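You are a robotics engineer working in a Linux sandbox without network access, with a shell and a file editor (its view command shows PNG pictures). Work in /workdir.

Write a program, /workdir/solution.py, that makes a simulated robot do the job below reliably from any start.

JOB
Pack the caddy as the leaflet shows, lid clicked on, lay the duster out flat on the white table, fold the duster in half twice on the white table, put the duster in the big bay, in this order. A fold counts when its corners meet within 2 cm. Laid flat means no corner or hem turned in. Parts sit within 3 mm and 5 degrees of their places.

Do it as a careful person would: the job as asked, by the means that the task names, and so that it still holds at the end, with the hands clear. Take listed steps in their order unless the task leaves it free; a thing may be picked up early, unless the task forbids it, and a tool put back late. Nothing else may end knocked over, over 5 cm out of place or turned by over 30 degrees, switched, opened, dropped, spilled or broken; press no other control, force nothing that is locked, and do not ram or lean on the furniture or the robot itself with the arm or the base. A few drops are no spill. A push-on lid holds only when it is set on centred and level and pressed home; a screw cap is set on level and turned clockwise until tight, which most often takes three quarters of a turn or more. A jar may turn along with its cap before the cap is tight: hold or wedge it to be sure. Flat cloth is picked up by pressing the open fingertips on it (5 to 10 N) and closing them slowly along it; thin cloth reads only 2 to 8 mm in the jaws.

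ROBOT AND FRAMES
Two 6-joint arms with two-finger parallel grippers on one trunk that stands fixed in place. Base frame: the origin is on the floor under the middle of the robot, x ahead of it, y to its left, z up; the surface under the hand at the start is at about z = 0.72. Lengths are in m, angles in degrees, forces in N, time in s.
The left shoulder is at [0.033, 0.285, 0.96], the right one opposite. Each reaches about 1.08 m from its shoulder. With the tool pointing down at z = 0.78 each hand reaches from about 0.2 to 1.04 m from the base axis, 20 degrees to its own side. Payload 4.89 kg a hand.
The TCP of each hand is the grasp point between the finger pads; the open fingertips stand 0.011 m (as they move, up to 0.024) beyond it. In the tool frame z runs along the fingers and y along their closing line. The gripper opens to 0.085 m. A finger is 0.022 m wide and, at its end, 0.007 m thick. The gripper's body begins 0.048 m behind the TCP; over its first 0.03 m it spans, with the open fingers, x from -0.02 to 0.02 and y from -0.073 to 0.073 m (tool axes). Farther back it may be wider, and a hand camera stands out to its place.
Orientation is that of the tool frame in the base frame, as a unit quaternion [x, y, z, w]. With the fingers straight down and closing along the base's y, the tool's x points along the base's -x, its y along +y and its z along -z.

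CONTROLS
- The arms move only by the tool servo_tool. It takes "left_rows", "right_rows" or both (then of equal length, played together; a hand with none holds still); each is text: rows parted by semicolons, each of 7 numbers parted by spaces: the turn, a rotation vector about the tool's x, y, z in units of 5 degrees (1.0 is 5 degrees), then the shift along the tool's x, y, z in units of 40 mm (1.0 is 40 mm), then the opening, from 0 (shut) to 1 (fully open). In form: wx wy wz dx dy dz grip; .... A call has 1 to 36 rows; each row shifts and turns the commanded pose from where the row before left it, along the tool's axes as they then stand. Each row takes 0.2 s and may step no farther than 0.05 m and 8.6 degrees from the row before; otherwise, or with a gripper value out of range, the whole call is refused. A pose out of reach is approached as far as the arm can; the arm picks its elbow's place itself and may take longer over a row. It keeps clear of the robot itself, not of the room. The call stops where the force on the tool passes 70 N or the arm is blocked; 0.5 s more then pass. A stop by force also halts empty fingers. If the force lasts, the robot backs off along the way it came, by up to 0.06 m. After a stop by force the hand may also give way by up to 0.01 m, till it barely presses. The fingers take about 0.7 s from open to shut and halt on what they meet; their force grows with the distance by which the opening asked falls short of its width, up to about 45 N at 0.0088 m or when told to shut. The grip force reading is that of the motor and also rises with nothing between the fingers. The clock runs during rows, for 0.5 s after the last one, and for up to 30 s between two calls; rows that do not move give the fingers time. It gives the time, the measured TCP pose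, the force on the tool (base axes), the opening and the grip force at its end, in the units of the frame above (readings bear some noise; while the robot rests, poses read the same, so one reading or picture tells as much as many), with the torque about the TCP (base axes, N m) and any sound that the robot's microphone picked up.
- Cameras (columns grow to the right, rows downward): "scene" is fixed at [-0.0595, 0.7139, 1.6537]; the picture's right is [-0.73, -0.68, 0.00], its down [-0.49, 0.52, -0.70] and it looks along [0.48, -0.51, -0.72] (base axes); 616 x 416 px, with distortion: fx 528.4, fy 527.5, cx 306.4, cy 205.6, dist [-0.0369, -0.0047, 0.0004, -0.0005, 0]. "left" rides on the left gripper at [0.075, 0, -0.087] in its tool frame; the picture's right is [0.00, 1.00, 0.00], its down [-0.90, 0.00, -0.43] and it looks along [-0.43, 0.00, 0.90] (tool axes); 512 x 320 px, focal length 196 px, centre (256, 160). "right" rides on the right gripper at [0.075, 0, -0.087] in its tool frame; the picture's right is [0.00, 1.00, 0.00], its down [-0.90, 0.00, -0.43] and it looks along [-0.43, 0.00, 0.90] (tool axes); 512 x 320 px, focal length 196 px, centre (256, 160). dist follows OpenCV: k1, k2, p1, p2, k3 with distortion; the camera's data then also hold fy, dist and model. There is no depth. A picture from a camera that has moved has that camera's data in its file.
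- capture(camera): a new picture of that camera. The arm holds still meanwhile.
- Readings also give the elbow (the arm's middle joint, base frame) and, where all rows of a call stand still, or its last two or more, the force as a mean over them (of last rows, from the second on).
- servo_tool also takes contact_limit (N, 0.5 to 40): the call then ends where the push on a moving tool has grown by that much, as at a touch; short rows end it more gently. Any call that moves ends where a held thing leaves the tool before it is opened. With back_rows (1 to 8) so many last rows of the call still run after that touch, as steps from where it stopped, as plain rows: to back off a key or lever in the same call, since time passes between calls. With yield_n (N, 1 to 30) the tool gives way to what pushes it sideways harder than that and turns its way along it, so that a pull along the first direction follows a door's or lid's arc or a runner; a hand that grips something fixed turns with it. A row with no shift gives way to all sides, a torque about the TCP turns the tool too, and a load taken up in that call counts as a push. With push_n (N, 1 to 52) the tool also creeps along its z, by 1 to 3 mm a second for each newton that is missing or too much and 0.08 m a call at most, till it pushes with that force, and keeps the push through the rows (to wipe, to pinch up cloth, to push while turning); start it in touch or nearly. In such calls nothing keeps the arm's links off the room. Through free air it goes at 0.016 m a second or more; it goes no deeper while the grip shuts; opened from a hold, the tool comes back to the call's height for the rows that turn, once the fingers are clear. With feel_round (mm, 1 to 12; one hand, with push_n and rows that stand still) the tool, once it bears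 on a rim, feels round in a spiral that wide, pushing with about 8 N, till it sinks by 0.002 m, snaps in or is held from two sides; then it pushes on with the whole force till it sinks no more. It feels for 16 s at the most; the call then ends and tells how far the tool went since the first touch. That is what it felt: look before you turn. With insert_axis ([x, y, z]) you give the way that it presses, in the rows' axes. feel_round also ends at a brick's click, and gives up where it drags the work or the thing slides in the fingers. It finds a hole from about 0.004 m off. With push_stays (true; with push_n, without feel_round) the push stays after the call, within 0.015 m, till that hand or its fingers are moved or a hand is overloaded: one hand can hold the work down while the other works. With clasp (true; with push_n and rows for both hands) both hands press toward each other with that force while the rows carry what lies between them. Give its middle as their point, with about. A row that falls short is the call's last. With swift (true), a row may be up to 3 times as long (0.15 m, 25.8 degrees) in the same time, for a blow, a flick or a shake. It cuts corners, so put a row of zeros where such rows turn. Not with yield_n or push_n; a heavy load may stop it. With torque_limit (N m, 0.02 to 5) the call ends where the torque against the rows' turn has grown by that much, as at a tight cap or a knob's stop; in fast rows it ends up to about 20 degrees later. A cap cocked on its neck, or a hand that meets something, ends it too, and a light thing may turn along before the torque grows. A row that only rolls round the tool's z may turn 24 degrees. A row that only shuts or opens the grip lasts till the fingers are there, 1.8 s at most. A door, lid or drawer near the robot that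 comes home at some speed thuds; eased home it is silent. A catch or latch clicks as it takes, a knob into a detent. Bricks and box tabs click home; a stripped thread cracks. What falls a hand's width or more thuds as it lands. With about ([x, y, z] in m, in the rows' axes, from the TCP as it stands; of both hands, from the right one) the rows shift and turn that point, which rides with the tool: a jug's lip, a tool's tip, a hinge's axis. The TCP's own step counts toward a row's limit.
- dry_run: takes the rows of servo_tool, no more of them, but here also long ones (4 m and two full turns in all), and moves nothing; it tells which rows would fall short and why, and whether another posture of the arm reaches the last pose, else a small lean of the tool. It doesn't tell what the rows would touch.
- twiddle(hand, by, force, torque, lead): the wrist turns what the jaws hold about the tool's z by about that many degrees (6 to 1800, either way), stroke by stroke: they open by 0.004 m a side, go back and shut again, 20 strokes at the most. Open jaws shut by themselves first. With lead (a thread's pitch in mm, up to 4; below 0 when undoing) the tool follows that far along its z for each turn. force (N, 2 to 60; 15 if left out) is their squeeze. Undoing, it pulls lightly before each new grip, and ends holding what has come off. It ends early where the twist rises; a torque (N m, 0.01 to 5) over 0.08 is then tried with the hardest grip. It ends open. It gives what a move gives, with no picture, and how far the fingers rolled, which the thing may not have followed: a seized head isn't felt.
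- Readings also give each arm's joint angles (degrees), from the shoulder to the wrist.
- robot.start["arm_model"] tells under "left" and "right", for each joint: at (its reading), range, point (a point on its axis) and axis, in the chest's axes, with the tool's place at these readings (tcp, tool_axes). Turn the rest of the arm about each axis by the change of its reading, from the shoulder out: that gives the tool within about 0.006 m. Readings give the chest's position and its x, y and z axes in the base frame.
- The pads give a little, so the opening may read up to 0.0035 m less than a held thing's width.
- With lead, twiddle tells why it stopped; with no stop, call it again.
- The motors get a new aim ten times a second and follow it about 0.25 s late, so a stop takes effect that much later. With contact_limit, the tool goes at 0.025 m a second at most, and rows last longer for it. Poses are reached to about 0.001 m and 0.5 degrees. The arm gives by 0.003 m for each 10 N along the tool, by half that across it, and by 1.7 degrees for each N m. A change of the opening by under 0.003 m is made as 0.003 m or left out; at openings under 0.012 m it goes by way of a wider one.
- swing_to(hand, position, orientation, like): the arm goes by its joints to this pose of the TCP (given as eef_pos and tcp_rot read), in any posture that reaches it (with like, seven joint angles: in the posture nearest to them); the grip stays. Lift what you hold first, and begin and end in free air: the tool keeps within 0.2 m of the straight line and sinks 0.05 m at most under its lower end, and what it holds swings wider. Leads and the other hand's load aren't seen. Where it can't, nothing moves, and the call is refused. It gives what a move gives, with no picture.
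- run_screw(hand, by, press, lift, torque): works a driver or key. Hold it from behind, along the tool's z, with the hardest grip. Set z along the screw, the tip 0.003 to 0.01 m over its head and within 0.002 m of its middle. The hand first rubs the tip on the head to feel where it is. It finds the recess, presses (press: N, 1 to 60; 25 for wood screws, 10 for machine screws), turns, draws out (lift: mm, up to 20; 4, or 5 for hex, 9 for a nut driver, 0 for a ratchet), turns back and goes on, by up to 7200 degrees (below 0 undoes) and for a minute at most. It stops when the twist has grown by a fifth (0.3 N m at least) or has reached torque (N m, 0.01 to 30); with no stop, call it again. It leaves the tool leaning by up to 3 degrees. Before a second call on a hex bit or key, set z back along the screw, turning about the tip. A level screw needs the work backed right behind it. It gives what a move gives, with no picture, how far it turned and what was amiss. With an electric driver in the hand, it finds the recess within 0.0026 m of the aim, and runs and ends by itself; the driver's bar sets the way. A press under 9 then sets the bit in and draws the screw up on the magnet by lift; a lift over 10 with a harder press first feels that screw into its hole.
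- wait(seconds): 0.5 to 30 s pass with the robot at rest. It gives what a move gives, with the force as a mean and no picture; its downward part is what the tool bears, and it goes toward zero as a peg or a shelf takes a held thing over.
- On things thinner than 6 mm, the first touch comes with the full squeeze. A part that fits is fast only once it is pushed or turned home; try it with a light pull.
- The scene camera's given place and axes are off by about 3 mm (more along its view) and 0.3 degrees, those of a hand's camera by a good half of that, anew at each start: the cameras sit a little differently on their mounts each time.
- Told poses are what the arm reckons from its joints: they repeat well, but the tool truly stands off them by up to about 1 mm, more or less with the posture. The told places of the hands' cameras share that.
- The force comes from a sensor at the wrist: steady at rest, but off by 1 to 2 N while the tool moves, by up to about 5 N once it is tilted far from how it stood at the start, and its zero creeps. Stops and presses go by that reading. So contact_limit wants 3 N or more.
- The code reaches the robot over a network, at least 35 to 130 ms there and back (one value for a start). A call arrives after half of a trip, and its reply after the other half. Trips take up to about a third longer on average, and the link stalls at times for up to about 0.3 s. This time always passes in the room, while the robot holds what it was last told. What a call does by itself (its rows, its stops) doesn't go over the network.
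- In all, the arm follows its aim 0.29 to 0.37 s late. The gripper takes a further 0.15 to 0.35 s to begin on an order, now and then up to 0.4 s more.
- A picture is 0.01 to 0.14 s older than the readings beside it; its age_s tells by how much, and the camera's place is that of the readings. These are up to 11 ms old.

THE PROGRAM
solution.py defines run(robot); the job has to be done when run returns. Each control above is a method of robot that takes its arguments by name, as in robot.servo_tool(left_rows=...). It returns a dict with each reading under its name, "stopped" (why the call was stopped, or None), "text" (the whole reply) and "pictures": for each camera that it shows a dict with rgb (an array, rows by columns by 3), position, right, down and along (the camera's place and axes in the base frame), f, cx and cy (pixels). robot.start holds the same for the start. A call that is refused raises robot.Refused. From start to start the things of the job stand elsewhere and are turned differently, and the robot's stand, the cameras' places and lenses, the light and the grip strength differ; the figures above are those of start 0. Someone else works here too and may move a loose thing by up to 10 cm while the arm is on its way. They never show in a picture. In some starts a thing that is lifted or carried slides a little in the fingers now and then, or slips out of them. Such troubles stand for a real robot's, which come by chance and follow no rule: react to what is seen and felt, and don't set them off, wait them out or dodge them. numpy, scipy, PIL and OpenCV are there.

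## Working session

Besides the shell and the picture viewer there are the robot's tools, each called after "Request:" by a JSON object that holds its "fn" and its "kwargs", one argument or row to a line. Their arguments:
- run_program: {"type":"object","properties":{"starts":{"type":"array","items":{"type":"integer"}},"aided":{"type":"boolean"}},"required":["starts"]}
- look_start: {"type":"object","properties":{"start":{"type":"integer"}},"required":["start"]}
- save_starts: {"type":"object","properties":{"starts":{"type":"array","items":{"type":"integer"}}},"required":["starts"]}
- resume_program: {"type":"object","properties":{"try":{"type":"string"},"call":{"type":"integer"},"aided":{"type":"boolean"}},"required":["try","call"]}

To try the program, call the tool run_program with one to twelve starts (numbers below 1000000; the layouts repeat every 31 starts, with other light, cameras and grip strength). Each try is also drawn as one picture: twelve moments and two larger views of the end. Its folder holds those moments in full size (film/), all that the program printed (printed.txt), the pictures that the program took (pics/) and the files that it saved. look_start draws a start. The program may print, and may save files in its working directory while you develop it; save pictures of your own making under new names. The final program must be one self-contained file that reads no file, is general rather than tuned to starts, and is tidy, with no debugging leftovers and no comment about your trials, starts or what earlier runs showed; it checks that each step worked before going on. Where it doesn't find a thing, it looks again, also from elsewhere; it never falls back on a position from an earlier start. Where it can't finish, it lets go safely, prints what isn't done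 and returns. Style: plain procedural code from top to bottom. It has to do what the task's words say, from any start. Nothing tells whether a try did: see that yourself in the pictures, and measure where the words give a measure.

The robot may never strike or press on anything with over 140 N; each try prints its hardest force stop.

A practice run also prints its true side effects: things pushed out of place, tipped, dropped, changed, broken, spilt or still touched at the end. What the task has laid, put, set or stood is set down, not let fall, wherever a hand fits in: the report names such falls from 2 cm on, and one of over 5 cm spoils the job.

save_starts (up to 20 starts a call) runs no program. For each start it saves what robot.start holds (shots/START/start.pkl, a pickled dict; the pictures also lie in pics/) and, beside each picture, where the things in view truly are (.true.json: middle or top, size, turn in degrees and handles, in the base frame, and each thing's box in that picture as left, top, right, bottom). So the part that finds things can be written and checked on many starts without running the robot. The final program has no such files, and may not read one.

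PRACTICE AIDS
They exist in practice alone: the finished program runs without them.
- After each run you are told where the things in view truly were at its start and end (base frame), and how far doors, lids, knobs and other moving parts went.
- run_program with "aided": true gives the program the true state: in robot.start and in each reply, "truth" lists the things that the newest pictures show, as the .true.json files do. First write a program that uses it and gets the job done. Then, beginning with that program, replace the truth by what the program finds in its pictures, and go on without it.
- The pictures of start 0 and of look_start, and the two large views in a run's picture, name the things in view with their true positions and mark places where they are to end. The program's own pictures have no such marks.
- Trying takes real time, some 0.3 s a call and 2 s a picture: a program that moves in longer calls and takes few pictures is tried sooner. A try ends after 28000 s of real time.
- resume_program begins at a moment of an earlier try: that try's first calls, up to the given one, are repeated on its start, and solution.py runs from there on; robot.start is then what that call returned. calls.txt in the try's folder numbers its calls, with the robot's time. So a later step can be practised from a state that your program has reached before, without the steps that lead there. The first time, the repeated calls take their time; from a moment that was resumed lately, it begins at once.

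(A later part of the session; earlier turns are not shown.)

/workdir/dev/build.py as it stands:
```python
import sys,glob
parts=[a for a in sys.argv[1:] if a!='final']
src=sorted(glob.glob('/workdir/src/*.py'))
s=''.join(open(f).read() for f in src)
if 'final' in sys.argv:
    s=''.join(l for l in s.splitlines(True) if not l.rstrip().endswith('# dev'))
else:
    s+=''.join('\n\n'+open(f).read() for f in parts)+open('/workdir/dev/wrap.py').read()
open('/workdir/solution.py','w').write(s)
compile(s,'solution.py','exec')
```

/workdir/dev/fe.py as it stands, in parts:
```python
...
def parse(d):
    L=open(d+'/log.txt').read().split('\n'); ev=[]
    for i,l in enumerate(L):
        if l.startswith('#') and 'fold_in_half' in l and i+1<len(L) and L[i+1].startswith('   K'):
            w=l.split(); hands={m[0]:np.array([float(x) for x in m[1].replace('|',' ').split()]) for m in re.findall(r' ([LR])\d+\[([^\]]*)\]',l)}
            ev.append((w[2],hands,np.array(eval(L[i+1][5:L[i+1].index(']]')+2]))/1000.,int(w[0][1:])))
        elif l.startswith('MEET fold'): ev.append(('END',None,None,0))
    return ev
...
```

```bash
cd /workdir; python3 dev/build.py dev/lab.py; python3 - <<'E'
import ast,builtins
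src=open('solution.py').read()
t=ast.parse(src)
defs=set(dir(builtins))
for n in ast.walk(t):
    if isinstance(n,(ast.FunctionDef,ast.ClassDef)): defs.add(n.name)
    elif isinstance(n,ast.Name) and isinstance(n.ctx,ast.Store): defs.add(n.id)
    elif isinstance(n,ast.arg): defs.add(n.arg)
    elif isinstance(n,ast.alias): defs.add((n.asname or n.name).split('.')[0])
    elif isinstance(n,ast.ExceptHandler) and n.name: defs.add(n.name)
print({n.id for n in ast.walk(t) if isinstance(n,ast.Name) and n.id not in defs})
E
cat src/f_duster.py; tail -40 solution.py
```

```text
set()


# ---------------------------------------------------------------- pinching cloth
# A grip tells where the inner finger pins the cloth ("at"), which way the outer one stands ("out"), how far
# from it ("gap") and how much lower ("step"). The outer finger then ploughs the edge up against the inner one.

BITE, TOP_BITE = 0.045, 0.028
INSET = 0.022
CORNER_INSET = 0.012
LAYER = 0.0009
PLEAT_TURNS = [(1.0, 0.8, 0.55, 0.32, 0.2), (1.0, 0.68, 0.43, 0.2)]


def edge_grip(edge, out, layers, overhang=0.012, bite=BITE):
    """A grip on an edge. With an overhang below zero both fingers stand on the cloth and take its top layer only."""
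    gap = min(0.08, bite + max(overhang, 0.006))
    return {"at": edge + out * (overhang - gap), "out": out, "gap": gap, "step": LAYER * layers * (overhang > 0)}


def pleat_grip(middle, out, gap):
    """A grip with both fingers on the cloth, wide enough to raise a pleat of all its layers with the ridge at a place."""
    return {"at": middle - out * gap / 2, "out": out, "gap": gap, "step": PLEAT_STEP, "pleat": True}


def jaws_over(p, grip, gap):
    """A hand turned as at p and open by gap over a grip."""
    tilt = np.clip(math.degrees(grip["step"] / (gap + 0.007)), -6, 8)
    return tips_pose(grip["at"] + grip["out"] * gap / 2, grip.get("floor", TABLE_Z) + 0.008, p[3], p[4:] - grip["out"] * tilt, gap)


def sweep(hand, p, grip, first, last, stride, tilt=0.0):
    """The rows that change the opening while the inner finger stands still. The jaws lag the arm by a row."""
    gaps = np.linspace(first, last, round(abs(last - first) / stride) + 1)
    off = where(hand) - jaws_over(p, grip, first) - np.append(np.zeros(4), grip["out"] * tilt)
    return [(jaws_over(p, grip, lagging) + off, gap) for lagging, gap in zip(gaps, [*gaps[1:], last])]


def outer_share(hand, grip):
    """How much of a hand's push on the cloth its outer finger bears."""
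    push, torque = np.array([force(hand), now[hand + "_torque"]]) - now["unloaded", hand]
    torque -= np.cross(tips(hand) - where(hand)[:3], push)
    share = 0.5 - torque[:2] @ leftward(grip["out"]) / max(push[2], 4.0) / (width(hand) + 0.007)
    log("SHARE", hand, width(hand), grip["step"], share, push)  # dev
    return share


def press_evenly(robot, hand, p, grip):
    """Set the open fingertips down and tilt the hand till both bear. Gives the grip with the step that was felt."""
    gap, start = grip["gap"], jaws_over(p, grip, grip["gap"])
    go(robot, {hand: [raised(start, 0.03), start]}, opening=gap, speed=0.15, rest=1)
    now["unloaded", hand] = np.array([force(hand), now[hand + "_torque"]])
    path = [(start, gap)] * 6
    for _ in range(7):
        play(robot, {hand: path}, push_n=grip.get("push", PINCH_PUSH), push_stays=True)
        lacking = (PLEAT_SHARE if "pleat" in grip else SHARE) - outer_share(hand, grip)
        if abs(lacking) < 0.13:
            break
        tilted = dict(grip, step=grip["step"] + float(np.clip(lacking * 0.0016, -0.001, 0.001)))
        path = [(where(hand) + jaws_over(p, tilted, gap) - jaws_over(p, grip, gap), gap)] * 3
        grip = grip if "pleat" in grip else tilted
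    return grip


def in_turns(robot, poses, grips, marks):
    """Take the jaws of the hands that press on the cloth through these shares of their gaps, by turns, so that it is not skewed.

    In a pleat the moving finger must bear the more, or it slides over the cloth and the ridge comes to lie off its place."""
    for turn_ in range(max(map(len, marks)) - 1):
        for (hand, grip), shares in zip(grips.items(), marks):
            if turn_ + 1 < len(shares):
                first, last = np.minimum(FULL_OPEN, grip["gap"] * np.array(shares[turn_:turn_ + 2]))
                tilt = np.clip((PLEAT_LATER - outer_share(hand, grip)) * first * PLEAT_GAIN, -0.3, 0.5) if turn_ else 0.0
                play(robot, {hand: sweep(hand, poses[hand], grip, first, last, 0.004, tilt)}, push_n=grip.get("push", PINCH_PUSH), push_stays=True)


def pinch(robot, poses, grips):
    """Shut the jaws of the hands that press on the cloth; on a pleat the last of the way with the push taken off."""
    in_turns(robot, poses, grips, PLEAT_TURNS if len(grips) == 2 else [(1.0, 0.0)])
    move(robot, {hand: tips_pose(tips(hand), max(TABLE_Z + 0.008, tips(hand)[2] + 0.003), p[3], p[4:], 0.0)
                 for hand, p in poses.items() if hand in grips}, rest=1)
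    set_jaws(robot, grips, 0.0)
    for hand, grip in grips.items(): log("PINCH", hand, grip["gap"], grip["step"], poses[hand][4:], width(hand)); snap(robot, hand)  # dev
    if min(width(hand) for hand in grips) < 0.0008:
        raise Trouble("the pinch did not take")


def undo_pleat(robot, lay):
    """Press a pleat that both hands have just raised on the table again, and open the jaws along the cloth."""
    for hand in lay["grips"]:
        play(robot, {hand: [(where(hand), 0.0)] * 6}, push_n=PINCH_PUSH, push_stays=True)
    in_turns(robot, lay["poses"], lay["grips"], [(0.0, 0.25, 0.6, 0.85, 1.04), (0.0, 0.42, 0.75, 1.04)])
    go(robot, {hand: leaned_to_reach(hand, raised(where(hand), 0.06)) for hand in HANDS}, 0.03)


def stroke_flat(robot, hand, p, stroke):
    """Set one fingertip down to pin the cloth, and open the jaws so that the other strokes it outward."""
    start = raised(jaws_over(p, stroke, 0.013), 0.001)
    go(robot, {hand: [leaned_to_reach(hand, at_height(start, where(hand)[2])), raised(start, 0.025), start]}, opening=0.013, speed=0.15, rest=1)
    play(robot, {hand: [(start, 0.013)] * 5}, push_n=STROKE_PUSH, push_stays=True)
    play(robot, {hand: sweep(hand, p, stroke, 0.013, stroke["gap"], 0.005)}, push_n=STROKE_PUSH)
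    go(robot, {hand: leaned_to_reach(hand, raised(where(hand), 0.05))}, 0.03)
    snap(robot, hand)  # dev


def stroke_over(place, out, gap=0.084):
    """A stroke whose moving finger sets out just behind a place."""
    return {"at": place - out * STROKE_BACK, "out": out, "gap": gap, "step": STROKE_STEP}


def uncurl(robot, hand, p, grip):
    """Raise a low pleat behind a tip that curls up, and draw it out again: that bends the crease back."""
    grip = press_evenly(robot, hand, p, grip)
    in_turns(robot, {hand: p}, {hand: grip}, [(1.0, 0.5, 1.15)])
    go(robot, {hand: leaned_to_reach(hand, raised(where(hand), 0.05))}, 0.03)
    snap(robot, hand)  # dev


def with_either_hand(robot, work, grip):
    """Do work at a grip with the hand that can best do it, the other out of its way. Tells whether one could."""
    options = []
    for hand in HANDS:
        for yaw in wrap(heading(grip["out"]) - 90, 180) + np.array([-180, 0, 180]):
            p = level_pose(hand, grip["at"], TABLE_Z + 0.008, yaw, 0.0, (0.0, 0.0), grip["out"] * 0.05)
            if p is not None and hands_clear({hand: jaws_over(p, grip, grip["gap"])}, grip["gap"]):
                options.append((abs(yaw) / 180 + length(p[4:]) / 20 + length(p[:3] - where(hand)[:3]), hand, p))
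    for _, hand, p in sorted(options, key=lambda option: option[0]):
        stations = approach({hand: p})
        if arms_can(robot, stations + [{hand: p}]):
            go(robot, routes_of(stations), 0.02)
            work(robot, hand, p, grip)
            return True
    return False


# ---------------------------------------------------------------- laying cloth
# A lay takes one grip a hand and carries the cloth along a route till the grips' middle is at a goal.
# Each station of the route gives the share of the way and of the spin, a distance back from there and a height.
# The cloth trails under the outer fingers, so that the pinched edge falls forward when it is let go.

def hanging_route(hang, run):
    top = hang + 0.025
    return [(0.0, 0.0, 0.8 * top), (0.34, 0.34 * run, top), (0.67, 0.67 * run, top), (1.0, run, top), (1.0, 0.65 * run, 0.75 * top)]


def combing_route(hang, goal, low):
    """Down beside the table's near edge and up over it, which combs out whatever is turned under."""
    run = goal[0] - now["edge"] + 0.045
    return hanging_route(hang, run)[:4] + [(1.0, run, low), (1.0, run - 0.09, low), (1.0, 0.05, min(low, 0.035))]


def stroke_way(lay, hand):
    out = spun(lay["grips"][hand]["out"], lay["spin"])
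    return out * math.copysign(1.0, out @ lay["way"])


def lay_poses(lay, share=1.0, back=0.0, height=0.008):
    """The hands' poses at a station; near the floor their fingertips are level, and a pose out of reach is None."""
    middle, poses = lay["middle"] + (lay["goal"] - lay["middle"]) * share - lay["way"] * back, {}
    for hand, offset in lay["offsets"].items():
        offset = spun(offset, lay["spin"] * share)
        spot, lean = (middle + offset, lay["floor"] + height, lay["poses"][hand][3] + lay["spin"] * share), -unit(offset) * lay["apart"]
        if height < 0.02:
            poses[hand] = level_pose(hand, *spot, 0.0, lean, stroke_way(lay, hand) * 0.025)
        else:
            p = tips_pose(*spot, leaned_to_reach(hand, tips_pose(*spot, lean, 0.0))[4:], 0.0)
            poses[hand] = p if reachable(hand, p) else None
    return poses


def stations_of(lay):
    """The poses at all the stations of a lay, or None if any is out of reach."""
    stations = [lay_poses(lay, *station) for station in lay["route"] + [(1.0, 0.014, 0.016), (1.0, 0.0, 0.008)]]
    return stations if all(p is not None for station in stations for p in station.values()) else None


def span_of(lay):
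    return 2 * max(map(length, lay["offsets"].values()))


def with_span(lay, span):
    return dict(lay, offsets={hand: unit(offset) * span / 2 for hand, offset in lay["offsets"].items()})


def slackened(lay, by):
    """The lay with the hands a little nearer to each other, if they can reach that."""
    slack = with_span(lay, max(0.0, span_of(lay) - by))
    return slack if stations_of(slack) else lay


def on_clear_table(places):
    return grid_sample(*now["clear"], places).min() > 0.5


def hands_clear(poses, gap, beside=()):
    """Whether hands at these poses are clear of the things on the table and of each other."""
    balls = [gripper_balls(p, gap) for p in poses.values()]
    if len(balls) == 2:
        (left, left_radii), (right, right_radii) = balls
        if (np.linalg.norm(left[:, None] - right, axis=2) - left_radii[:, None] - right_radii).min() < 0.012:
            return False
    return all(clearance(*hand, beside) > 0.006 for hand in balls)


def plan_lay(grips, spin, way, goal, route, **details):
    """Plan a lay that turns the cloth by spin and ends going along way. Gives None where the arms cannot do it."""
    middle = np.mean([grip["at"] for grip in grips.values()], axis=0)
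    offsets = {hand: grip["at"] - middle for hand, grip in grips.items()}
    lay = {"grips": grips, "middle": middle, "offsets": offsets, "spin": wrap(spin), "way": way, "goal": goal, "route": route,
           "floor": TABLE_Z, "into": (), "apart": 0.0, "stroke": 0.084, "poses": {}, "cost": 0.0, **details}
    if len(grips) == 2:
        line = wrap(heading(offsets["left"]) - 90)
        if abs(line) > 110 or abs(line + lay["spin"]) > 110:
            return None
        lay["apart"], lay["cost"] = float(np.interp(span_of(lay), [0.07, 0.14, 0.22], [17, 8, 0])), abs(line) / 90
    for hand, grip in grips.items():
        options = []
        for yaw in wrap(heading(grip["out"]) - 90, 180) + np.array([-180, 0, 180]):
            start = level_pose(hand, grip["at"], TABLE_Z + 0.008, yaw, 0.0, -unit(offsets[hand]) * lay["apart"], grip["out"] * grip["gap"] * 0.6)
            end = None if start is None else lay_poses(dict(lay, poses={hand: start}, offsets={hand: offsets[hand]}))[hand]
            if end is not None and toward(yaw) @ offsets[hand] <= max(0.0, span_of(lay) - 0.1):
                options.append((max(abs(yaw), abs(end[3])) / 180 + (length(start[4:]) + length(end[4:])) / 25, start))
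        if not options or not ("floor" in grip or on_clear_table([grip["at"], grip["at"] + grip["out"] * (grip["gap"] + 0.006)])):
            return None
        cost, lay["poses"][hand] = min(options, key=lambda option: option[0])
        lay["cost"] += cost
    stations = stations_of(lay)
    opened = {hand: jaws_over(p, grips[hand], grips[hand]["gap"]) for hand, p in lay["poses"].items()}
    if stations and hands_clear(opened, BITE + 0.02, lay["into"]) and all(hands_clear(station, 0.03, lay["into"]) for station in stations):
        return lay
    return None


def routes_of(stations):
    return {hand: [station[hand] for station in stations] for hand in stations[0]}


def approach(poses):
    """The stations that bring the hands over these poses; an idle hand goes to rest."""
    return [{hand: leaned_to_reach(hand, at_height(where(hand), max(0.92, where(hand)[2]))) for hand in HANDS},
            {hand: leaned_to_reach(hand, at_height(poses[hand], 0.92)) if hand in poses else rest_pose(hand) for hand in HANDS},
            {hand: raised(poses[hand], 0.05) if hand in poses else rest_pose(hand) for hand in HANDS}]


def arms_can(robot, stations):
    """Ask the robot whether its arms get through these stations."""
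    rows = {}
    for hand in HANDS:
        route = [station.get(hand, rest_pose(hand)) for station in stations]
        route = [where(hand)] + [p for a, b in zip(route, route[1:]) for p in (a, (a + b) / 2)] + route[-1:]
        rows[hand + "_rows"] = ";".join(row_text(a, b, 0.04) for a, b in zip(route, route[1:]))
    try:
        return "fall short" not in robot.dry_run(**rows)["text"]
    except robot.Refused:
        return False


def take_hold(robot, lays):
    """Pinch the cloth for the cheapest of these lays that the arms can do, and give that lay."""
    lays = sorted((lay for lay in lays if lay), key=lambda lay: lay["cost"])
    lay = next((lay for lay in lays[:14] if arms_can(robot, approach(lay["poses"]) + [lay["poses"]] + stations_of(lay))), None)
    if lay is None:
        raise Trouble("the duster is out of reach")
    log_lay(lay)  # dev
    now["opening"].update({hand: grip["gap"] for hand, grip in lay["grips"].items()})
    go(robot, routes_of(approach(lay["poses"])), 0.02)
    together = all("pleat" in grip for grip in lay["grips"].values())
    for hands in [list(lay["grips"])] if together else [[hand] for hand in lay["grips"]]:
        pinch(robot, lay["poses"], {hand: press_evenly(robot, hand, lay["poses"][hand], lay["grips"][hand]) for hand in hands})
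    return lay


def carry_through(robot, stations, speed=0.15, within=0.04):
    go(robot, routes_of(stations), within, speed=speed, rest=2)
    if min(width(hand) for hand in stations[0]) < 0.0005:
        raise Trouble("the duster slipped")


def let_go(robot, lay):
    """Open the jaws forward, lift them off, and stroke each pinched edge flat."""
    ends = {hand: where(hand) for hand in lay["grips"]}
    places = {hand: {"at": tips(hand)[:2], "out": stroke_way(lay, hand), "step": 0.0} for hand in ends}
    for hand in ends: snap(robot, hand)  # dev
    play(robot, {hand: sweep(hand, p, places[hand], 0.0, 0.04, 0.008) for hand, p in ends.items()})
< truncated lines 285-425 >
... that the corner opposite trails free."""
    lays, way = [], np.array([0.0, -1.0])
    for corner in outline_corners(outline):
        grip = outline_grip(outline, corner["point"], corner["out"], top_only)
        for twist in (0, 45, -45, 135, -135, 180):
            lay = plan_lay({"right": grip}, heading(way) - heading(-corner["out"]) + twist, way, now["spot"] + way * 0.22, hanging_route(0.42, 0.44))
            if lay:
                jutting = length(corner["point"] - outline.mean(0))
                lays.append(dict(lay, cost=lay["cost"] / 2 + corner_doubt(corner) - jutting / 0.05 + abs(twist) / 90 - 8 * corner["out"] @ now["open"]))
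                lays[-1]["note"] = (corner_doubt(corner), twist, top_only)  # dev
    return lays


def drawn_taut(robot, lay):
    """Part the hands till the hem between them is straight. Gives the lay with the span that leaves it just slack."""
    widest = DUSTER_SIDE - 2 * CORNER_INSET - 0.002 if lay["whole"] else 0.36
    apart = lay_poses(with_span(lay, widest), *lay["route"][3])
    if widest - span_of(lay) < 0.004 or any(p is None for p in apart.values()):
        return lay
    taut = move(robot, apart, speed=0.014, contact_limit=3)
    span = length((tips("left") - tips("right"))[:2]) - 0.008 * bool(taut)
    log("SPAN", span_of(lay), span, taut)  # dev
    wider = dict(with_span(lay, span), goal=lay["goal"] - [0.0, max(0.0, span - 0.3) / 2])
    return wider if stations_of(wider) else lay


def hang_and_lay(robot, lay):
    lay = slackened(lay, 0.003)
    carry_through(robot, stations_of(lay)[:4], 0.18)
    now["duster"] = now["spot"]
    if len(lay["grips"]) == 2:
        lay = drawn_taut(robot, lay)
    carry_through(robot, stations_of(lay)[3:4])
    carry_through(robot, stations_of(lay)[4:], 0.13, 0.008)
    now["held"], now["last way"] = [tips(hand)[:2] for hand in lay["grips"]], lay["way"]
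    let_go(robot, lay)


def is_flat(sheet, leeway=1.0):
    return (np.abs(sheet["sides"] - DUSTER_SIDE).max() < 0.012 * leeway and sheet["corner gaps"].max() < 0.01 * leeway
            and sheet["hem gaps"].max() < 0.007 * leeway and 1 - sheet["area"] / DUSTER_SIDE ** 2 < 0.05 * leeway)


def turned_in(sheet):
    """The places where the outline falls short of the whole square: each with the way out and by how much."""
    corners, outline, places = sheet["corners"], sheet["outline"], []
    for i, (a, b) in enumerate(zip(corners, np.roll(corners, -1, axis=0))):
        out, short = -leftward(unit(b - a)), DUSTER_SIDE - sheet["sides"][[i - 1, i - 3]]
        for share in (0.08, 0.28, 0.5, 0.72, 0.92):
            point = a + share * (b - a)
            near = outline[np.abs((outline - point) @ leftward(out)) < 0.01]
            gap = -((near - point) @ out).max(initial=-0.1)
            places.append((point - out * gap, out, gap + short @ [1 - share, share]))
        if sheet["corner gaps"][i] > 0.009:
            places.append((a - unit(a - sheet["middle"]) * sheet["corner gaps"][i], unit(a - sheet["middle"]), sheet["corner gaps"][i]))
    return [place for place in places if 0.008 < place[2] < 0.07]


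def smooth_out(robot, sheet):
    """Stroke outward where a hem or corner seems turned in, till the sheet is flat or that helps no more. Gives the sheet."""
    tried, idle = [], 0
    while not is_flat(sheet, 1.6) and idle < 1 + (sheet["area"] > 0.93 * DUSTER_SIDE ** 2) and len(tried) < 6:
        options = []
        for edge, out, depth in turned_in(sheet):
            if all(length(edge - other) > 0.06 or out @ way < 0.9 for other, way in tried):
                held = any((edge - place) @ out < 0.08 and out @ now["last way"] > 0.5 for place in now["held"])
                options.append((depth * (1 + held), edge, out, depth))
        if not options:
            break
        _, edge, out, depth = max(options, key=lambda option: option[0])
        tried.append((edge, out))
        log("IRON", edge, out, depth)  # dev
        before = sheet["area"]
        if with_either_hand(robot, stroke_flat, stroke_over(edge - out * (min(depth, 0.05) - 0.004), out)):
            sheet = fit_sheet(look_at_duster(robot))
            log_sheet(sheet)  # dev
        idle = 0 if sheet["area"] > before + 0.0004 else idle + 1
    return sheet


def lay_out_flat(robot):
    """Lay the duster again and again till it is flat; the longer it gets no better, the more freely the grips are chosen."""
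    best, stalled, dragged, nearly, now["held"] = 0.0, 0, False, 0, []
    for _ in range(ROUNDS):
        if now['clock'] > LIMIT: break  # dev
        try:
            sheet = fit_sheet(look_at_duster(robot))
            log_sheet(sheet)  # dev
            if sheet["area"] > 0.84 * DUSTER_SIDE ** 2:
                sheet = smooth_out(robot, sheet)
            if is_flat(sheet, 1.9):
                sheet, nearly = settle_tips(robot), nearly + 1
                if is_flat(sheet, max(1.0, nearly / 3)):
                    return square_up(robot, sheet)
            stalled = 0 if sheet["area"] > best + 0.004 else stalled + 1
            best = max(best - 0.002, sheet["area"])
            heaped = sheet["area"] < 0.075
            top_only = heaped and (stalled % 2 == 1 or now["open"].any())
            dearer = 20 if not heaped else -8 if stalled % 5 in (2, 3) else 20 if dragged else 8 - min(stalled, 2)
            lays = opening_lays(sheet["outline"], top_only)
            lays += [dict(lay, cost=lay["cost"] + dearer) for lay in dragging_lays(sheet["outline"], top_only)]
            lay = take_hold(robot, [dict(lay, cost=lay["cost"] + now["chance"].uniform(0, min(stalled, 4 if heaped else 1.5))) for lay in lays])
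            dragged, now["open"] = len(lay["grips"]) == 1, np.zeros(2)
            hang_and_lay(robot, lay)
        except Trouble as trouble:
            log("TROUBLE", trouble)  # dev
            drop_everything(robot)
    raise Trouble("the duster would not lie flat")


# ---------------------------------------------------------------- folding

def measure_sheet(robot, folds=0):
    """The sheet as seen from two opposite sides. That cancels the error in how the camera sits, and tells how high its tips stand."""
    (first, first_eye), (second, second_eye) = [(fit_sheet(look_at_duster(robot, yaw, 17.0, (0.49, 0.39, 0.27)[folds])), now["view"]["position"])
                                                for yaw in (-90.0, 90.0)]
    order = min((np.roll(np.arange(4), k) for k in range(4)), key=lambda order: length(first["corners"] - second["corners"][order]))
    base = (second_eye - first_eye)[:2] / (first_eye[2] - TABLE_Z)
    heights = (first["tips"] - second["tips"][order]) @ base / (base @ base)
    sheet = dict(first, corners=(first["corners"] + second["corners"][order]) / 2, sides=(first["sides"] + second["sides"][order]) / 2,
                 tips=(first["tips"] + second["tips"][order]) / 2, heights=heights - heights.min(), middle=(first["middle"] + second["middle"]) / 2)
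    log_measure(sheet, heights)  # dev
    return sheet


def settle_tips(robot):
    """Stroke out the tips that fall short, and uncurl those that stand up. Gives the sheet."""
    sheet = measure_sheet(robot)
    for stroking in (True, False, False):
        curled = np.flatnonzero(sheet["corner gaps"] > 0.0105 if stroking else sheet["heights"] > 0.009)
        for i in curled:
            out = unit(sheet["corners"][i] - sheet["middle"])
            tip = sheet["tips"][i] + out * 0.25 * sheet["heights"][i]
            now['uncurl'] = (int(stroking), K(), sheet['middle'])  # dev
            if stroking:
                with_either_hand(robot, stroke_flat, stroke_over(sheet["corners"][i] - out * 2 * sheet["corner gaps"][i], out))
            else:
                with_either_hand(robot, uncurl, pleat_grip(tip - out * 0.046, out, 0.05))
            log_uncurl(tip)  # dev
        if len(curled):
            sheet = measure_sheet(robot)
    return sheet


def square_up(robot, sheet):
    """Draw a skewed sheet out along its shorter diagonal, with a fingertip on either end. Gives the sheet."""
    for _ in range(2):
        diagonals = sheet["corners"][:2] - sheet["corners"][2:]
        shorter = int(np.argmin(np.linalg.norm(diagonals, axis=1)))
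        lacking, way = (length(diagonals[1 - shorter]) - length(diagonals[shorter])) / 2, unit(diagonals[shorter])
        if lacking < SKEW_OK / 2:
            break
        ends, way = sheet["corners"][[shorter, shorter + 2]] + np.outer([-0.04, 0.04], way), way * (lacking * 1.2 + 0.002)
        if way[1] < 0:
            ends, way = ends[::-1], -way
        poses = {hand: level_pose(hand, end, TABLE_Z + 0.008, heading(end - now["shoulder"][hand][:2]), 0.0, (0.0, 0.0), -way) for hand, end in zip(HANDS, ends)}
        if any(p is None for p in poses.values()) or not arms_can(robot, approach(poses) + [poses]):
            break
        log("SQUARE", lacking * 2)  # dev
        go(robot, routes_of(approach(poses)), 0.02, opening=0.0)
        go(robot, poses, speed=0.1, rest=1)
        play(robot, {"left": [(poses["left"], 0.0)] * 5}, push_n=8, push_stays=True)
        play(robot, {"right": [(poses["right"], 0.0)] * 5}, push_n=8, push_stays=True)
        play(robot, {"right": [(shifted(where("right"), -way * share), 0.0) for share in np.linspace(0.15, 1.0, 6)]}, push_n=8)
        go(robot, {hand: leaned_to_reach(hand, raised(where(hand), 0.05)) for hand in HANDS}, 0.03)
        sheet = measure_sheet(robot)
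    return sheet


def folding_lays(sheet, layers, gap):
    """Lays that lift the sheet by both ends of its middle line, so that the halves hang together, and draw them down on the table."""
    corners, lays, hang = sheet["corners"], [], (DUSTER_SIDE - gap) / 2 + 0.008
    middles = (corners + np.roll(corners, -1, axis=0)) / 2
    for i in np.flatnonzero(sheet["sides"] > sheet["sides"].max() - 0.05):
        line, hem = unit(middles[i] - middles[i - 2]), unit(corners[i - 3] - corners[i] + corners[i - 2] - corners[i - 1])
        places = {"left": middles[i] - line * INSET, "right": middles[i - 2] + line * INSET}
        ahead = hem * math.copysign(1.0, -leftward(line) @ hem)
        grips = {hand: pleat_grip(places[hand], ahead, gap) for hand in sorted(HANDS, key=lambda hand: -places[hand] @ now["spine"])}
        curled = sheet["heights"][(corners - sheet["middle"]) @ ahead < 0].max() * (layers == 1)
        for shift in (0.08, 0.04, 0.0):
            for way, dearer in ((toward(0), 0.0), (toward(180), 5.0)):
                centre = now["spot"] - [shift, 0.0]
                if layers == 2:
                    line_of_bay = in_base(now["places"]["caddy"], BAY_MIDDLE)[0] - way[0] * (shift + 0.02)
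                    centre = now["spot"] + [np.clip(line_of_bay - now["spot"][0], -0.11, 0.11), 0.06]
                goal = centre + way * (DUSTER_SIDE / 4 - gap / 2)
                route = combing_route(hang, goal, FOLD_LOW) if way[0] > 0 else hanging_route(hang, 0.24)
                lay = plan_lay(grips, -heading(ahead), way, goal, route, centre=centre)
                if lay:
                    lays.append(dict(lay, cost=lay["cost"] + curled / 0.01 - shift / 0.08 + dearer))
                    lays[-1]["note"] = (shift, dearer, curled)  # dev
    return lays


def fold_in_half(robot, sheet, layers):
    """Fold the sheet and give it as it then lies. The jaws tell whether the pleat holds every layer, and none of them crumpled."""
    for gap in FOLD_GAPS[layers - 1]:
        lay = take_hold(robot, folding_lays(sheet, layers, gap))
        log_halves("pinch", lay, layers)  # dev
        by_spine, by_hems = (width(hand) for hand in lay["grips"])
        if (by_hems > 0.0035 * (layers - 1) and max(by_spine, by_hems) < 0.0033 * layers) or gap == FOLD_GAPS[layers - 1][-1]:
            break
        undo_pleat(robot, lay)
        log_halves("undone", lay, layers)  # dev
        sheet = measure_sheet(robot, layers - 1)
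    lay = slackened(lay, 0.002)
    carry_through(robot, stations_of(lay)[:4])
    log_halves("hang", lay, layers)  # dev
    carry_through(robot, stations_of(lay)[4:], 0.1, 0.008)
    log_halves("land", lay, layers)  # dev
    tip_over(robot, lay)
    log_halves("end", lay, layers)  # dev
    now["spine"], now["open"], now["duster"] = lay["way"], -lay["way"] * (layers == 1), lay["centre"]
    return measure_sheet(robot, layers)
        self.robot = robot; self.start = robot.start; self.Refused = robot.Refused; self.n = 0
        for t in robot.start.get('truth', []): TRUTH[t['name']] = t
    def __getattr__(self, name):
        def call(**kw):
            r = getattr(self.robot, name)(**kw)
            self.n += 1
            for t in r.get('truth', []): TRUTH[t['name']] = t
            who = '<'.join(f.name for f in traceback.extract_stack()[-2:-7:-1] if f.name not in ('play', 'move', 'go', 'run', '<module>', '_run', 'snap'))
            if name == 'dry_run':
                log('#%d' % self.n, 'dry', r['text'].replace('\n', ' | ')[:260])
            elif name == 'capture':
                d = [t for t in r.get('truth', []) if t['name'] == 'duster']
                log('#%d' % self.n, 'capture', len(_views), kw['camera'], who, *([d[0]['own_corners'], d[0]['lies_open'], d[0]['top_z']] if d else []))
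            else:
                s = ''
                for h in HANDS:
                    if h + '_rows' in kw or (name != 'servo_tool' and h + '_eef_pos' in r):
                        if h + '_eef_pos' not in r: continue
                        p = pose_from_axes(np.array(r[h + '_eef_pos']), Rotation.from_quat(r[h + '_tcp_rot']).as_matrix(), 0)
                        s += ' %s%d[%.4f %.4f %.4f|%.1f %.1f %.1f] F%s w%.4f' % (h[0].upper(), kw.get(h + '_rows', '').count(';') + 1, *p, r[h + '_force'], r[h + '_grip_width'])
                        if 'press' in who or 'pinch' in who or 'smooth' in who: s += ' T%s' % r[h + '_torque']
                if 'duster' in TRUTH and not any(f.name == 'pack_caddy' for f in traceback.extract_stack()) and 'overhead' not in who: s += '\n   K ' + str(np.round(np.array(TRUTH['duster']['own_corners']) * 1000).astype(int).tolist())
                extra = [l for l in r['text'].split('\n') if not l.startswith(('clock', 'left_', 'right_', 'chest', 'left joints', 'right joints', 'stops so far'))]
                log('#%d' % self.n, r.get('clock'), who, {k: v for k, v in kw.items() if not k.endswith('_rows')} or '', s, *extra)
            return r
        return call
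_snap = snap
def snap(robot, hand):
    v = _snap(robot, hand)
    _views.append({**{k: x for k, x in v.items() if k not in ('colour', 'free', 'rgb')}, 'png': cv2.imencode('.png', v['rgb'])[1], 'truth': dict(TRUTH), 'call': robot.n,
                   'who': [f.name for f in traceback.extract_stack()[-2:-7:-1]]})
    return v
_run = run
def run(robot):
    try:
        _run(Logged(robot))
    except Exception:
        log(traceback.format_exc()); print(traceback.format_exc().splitlines()[-1][:200])
    finally:
        pickle.dump(_views, open('views.pkl', 'wb'))
```

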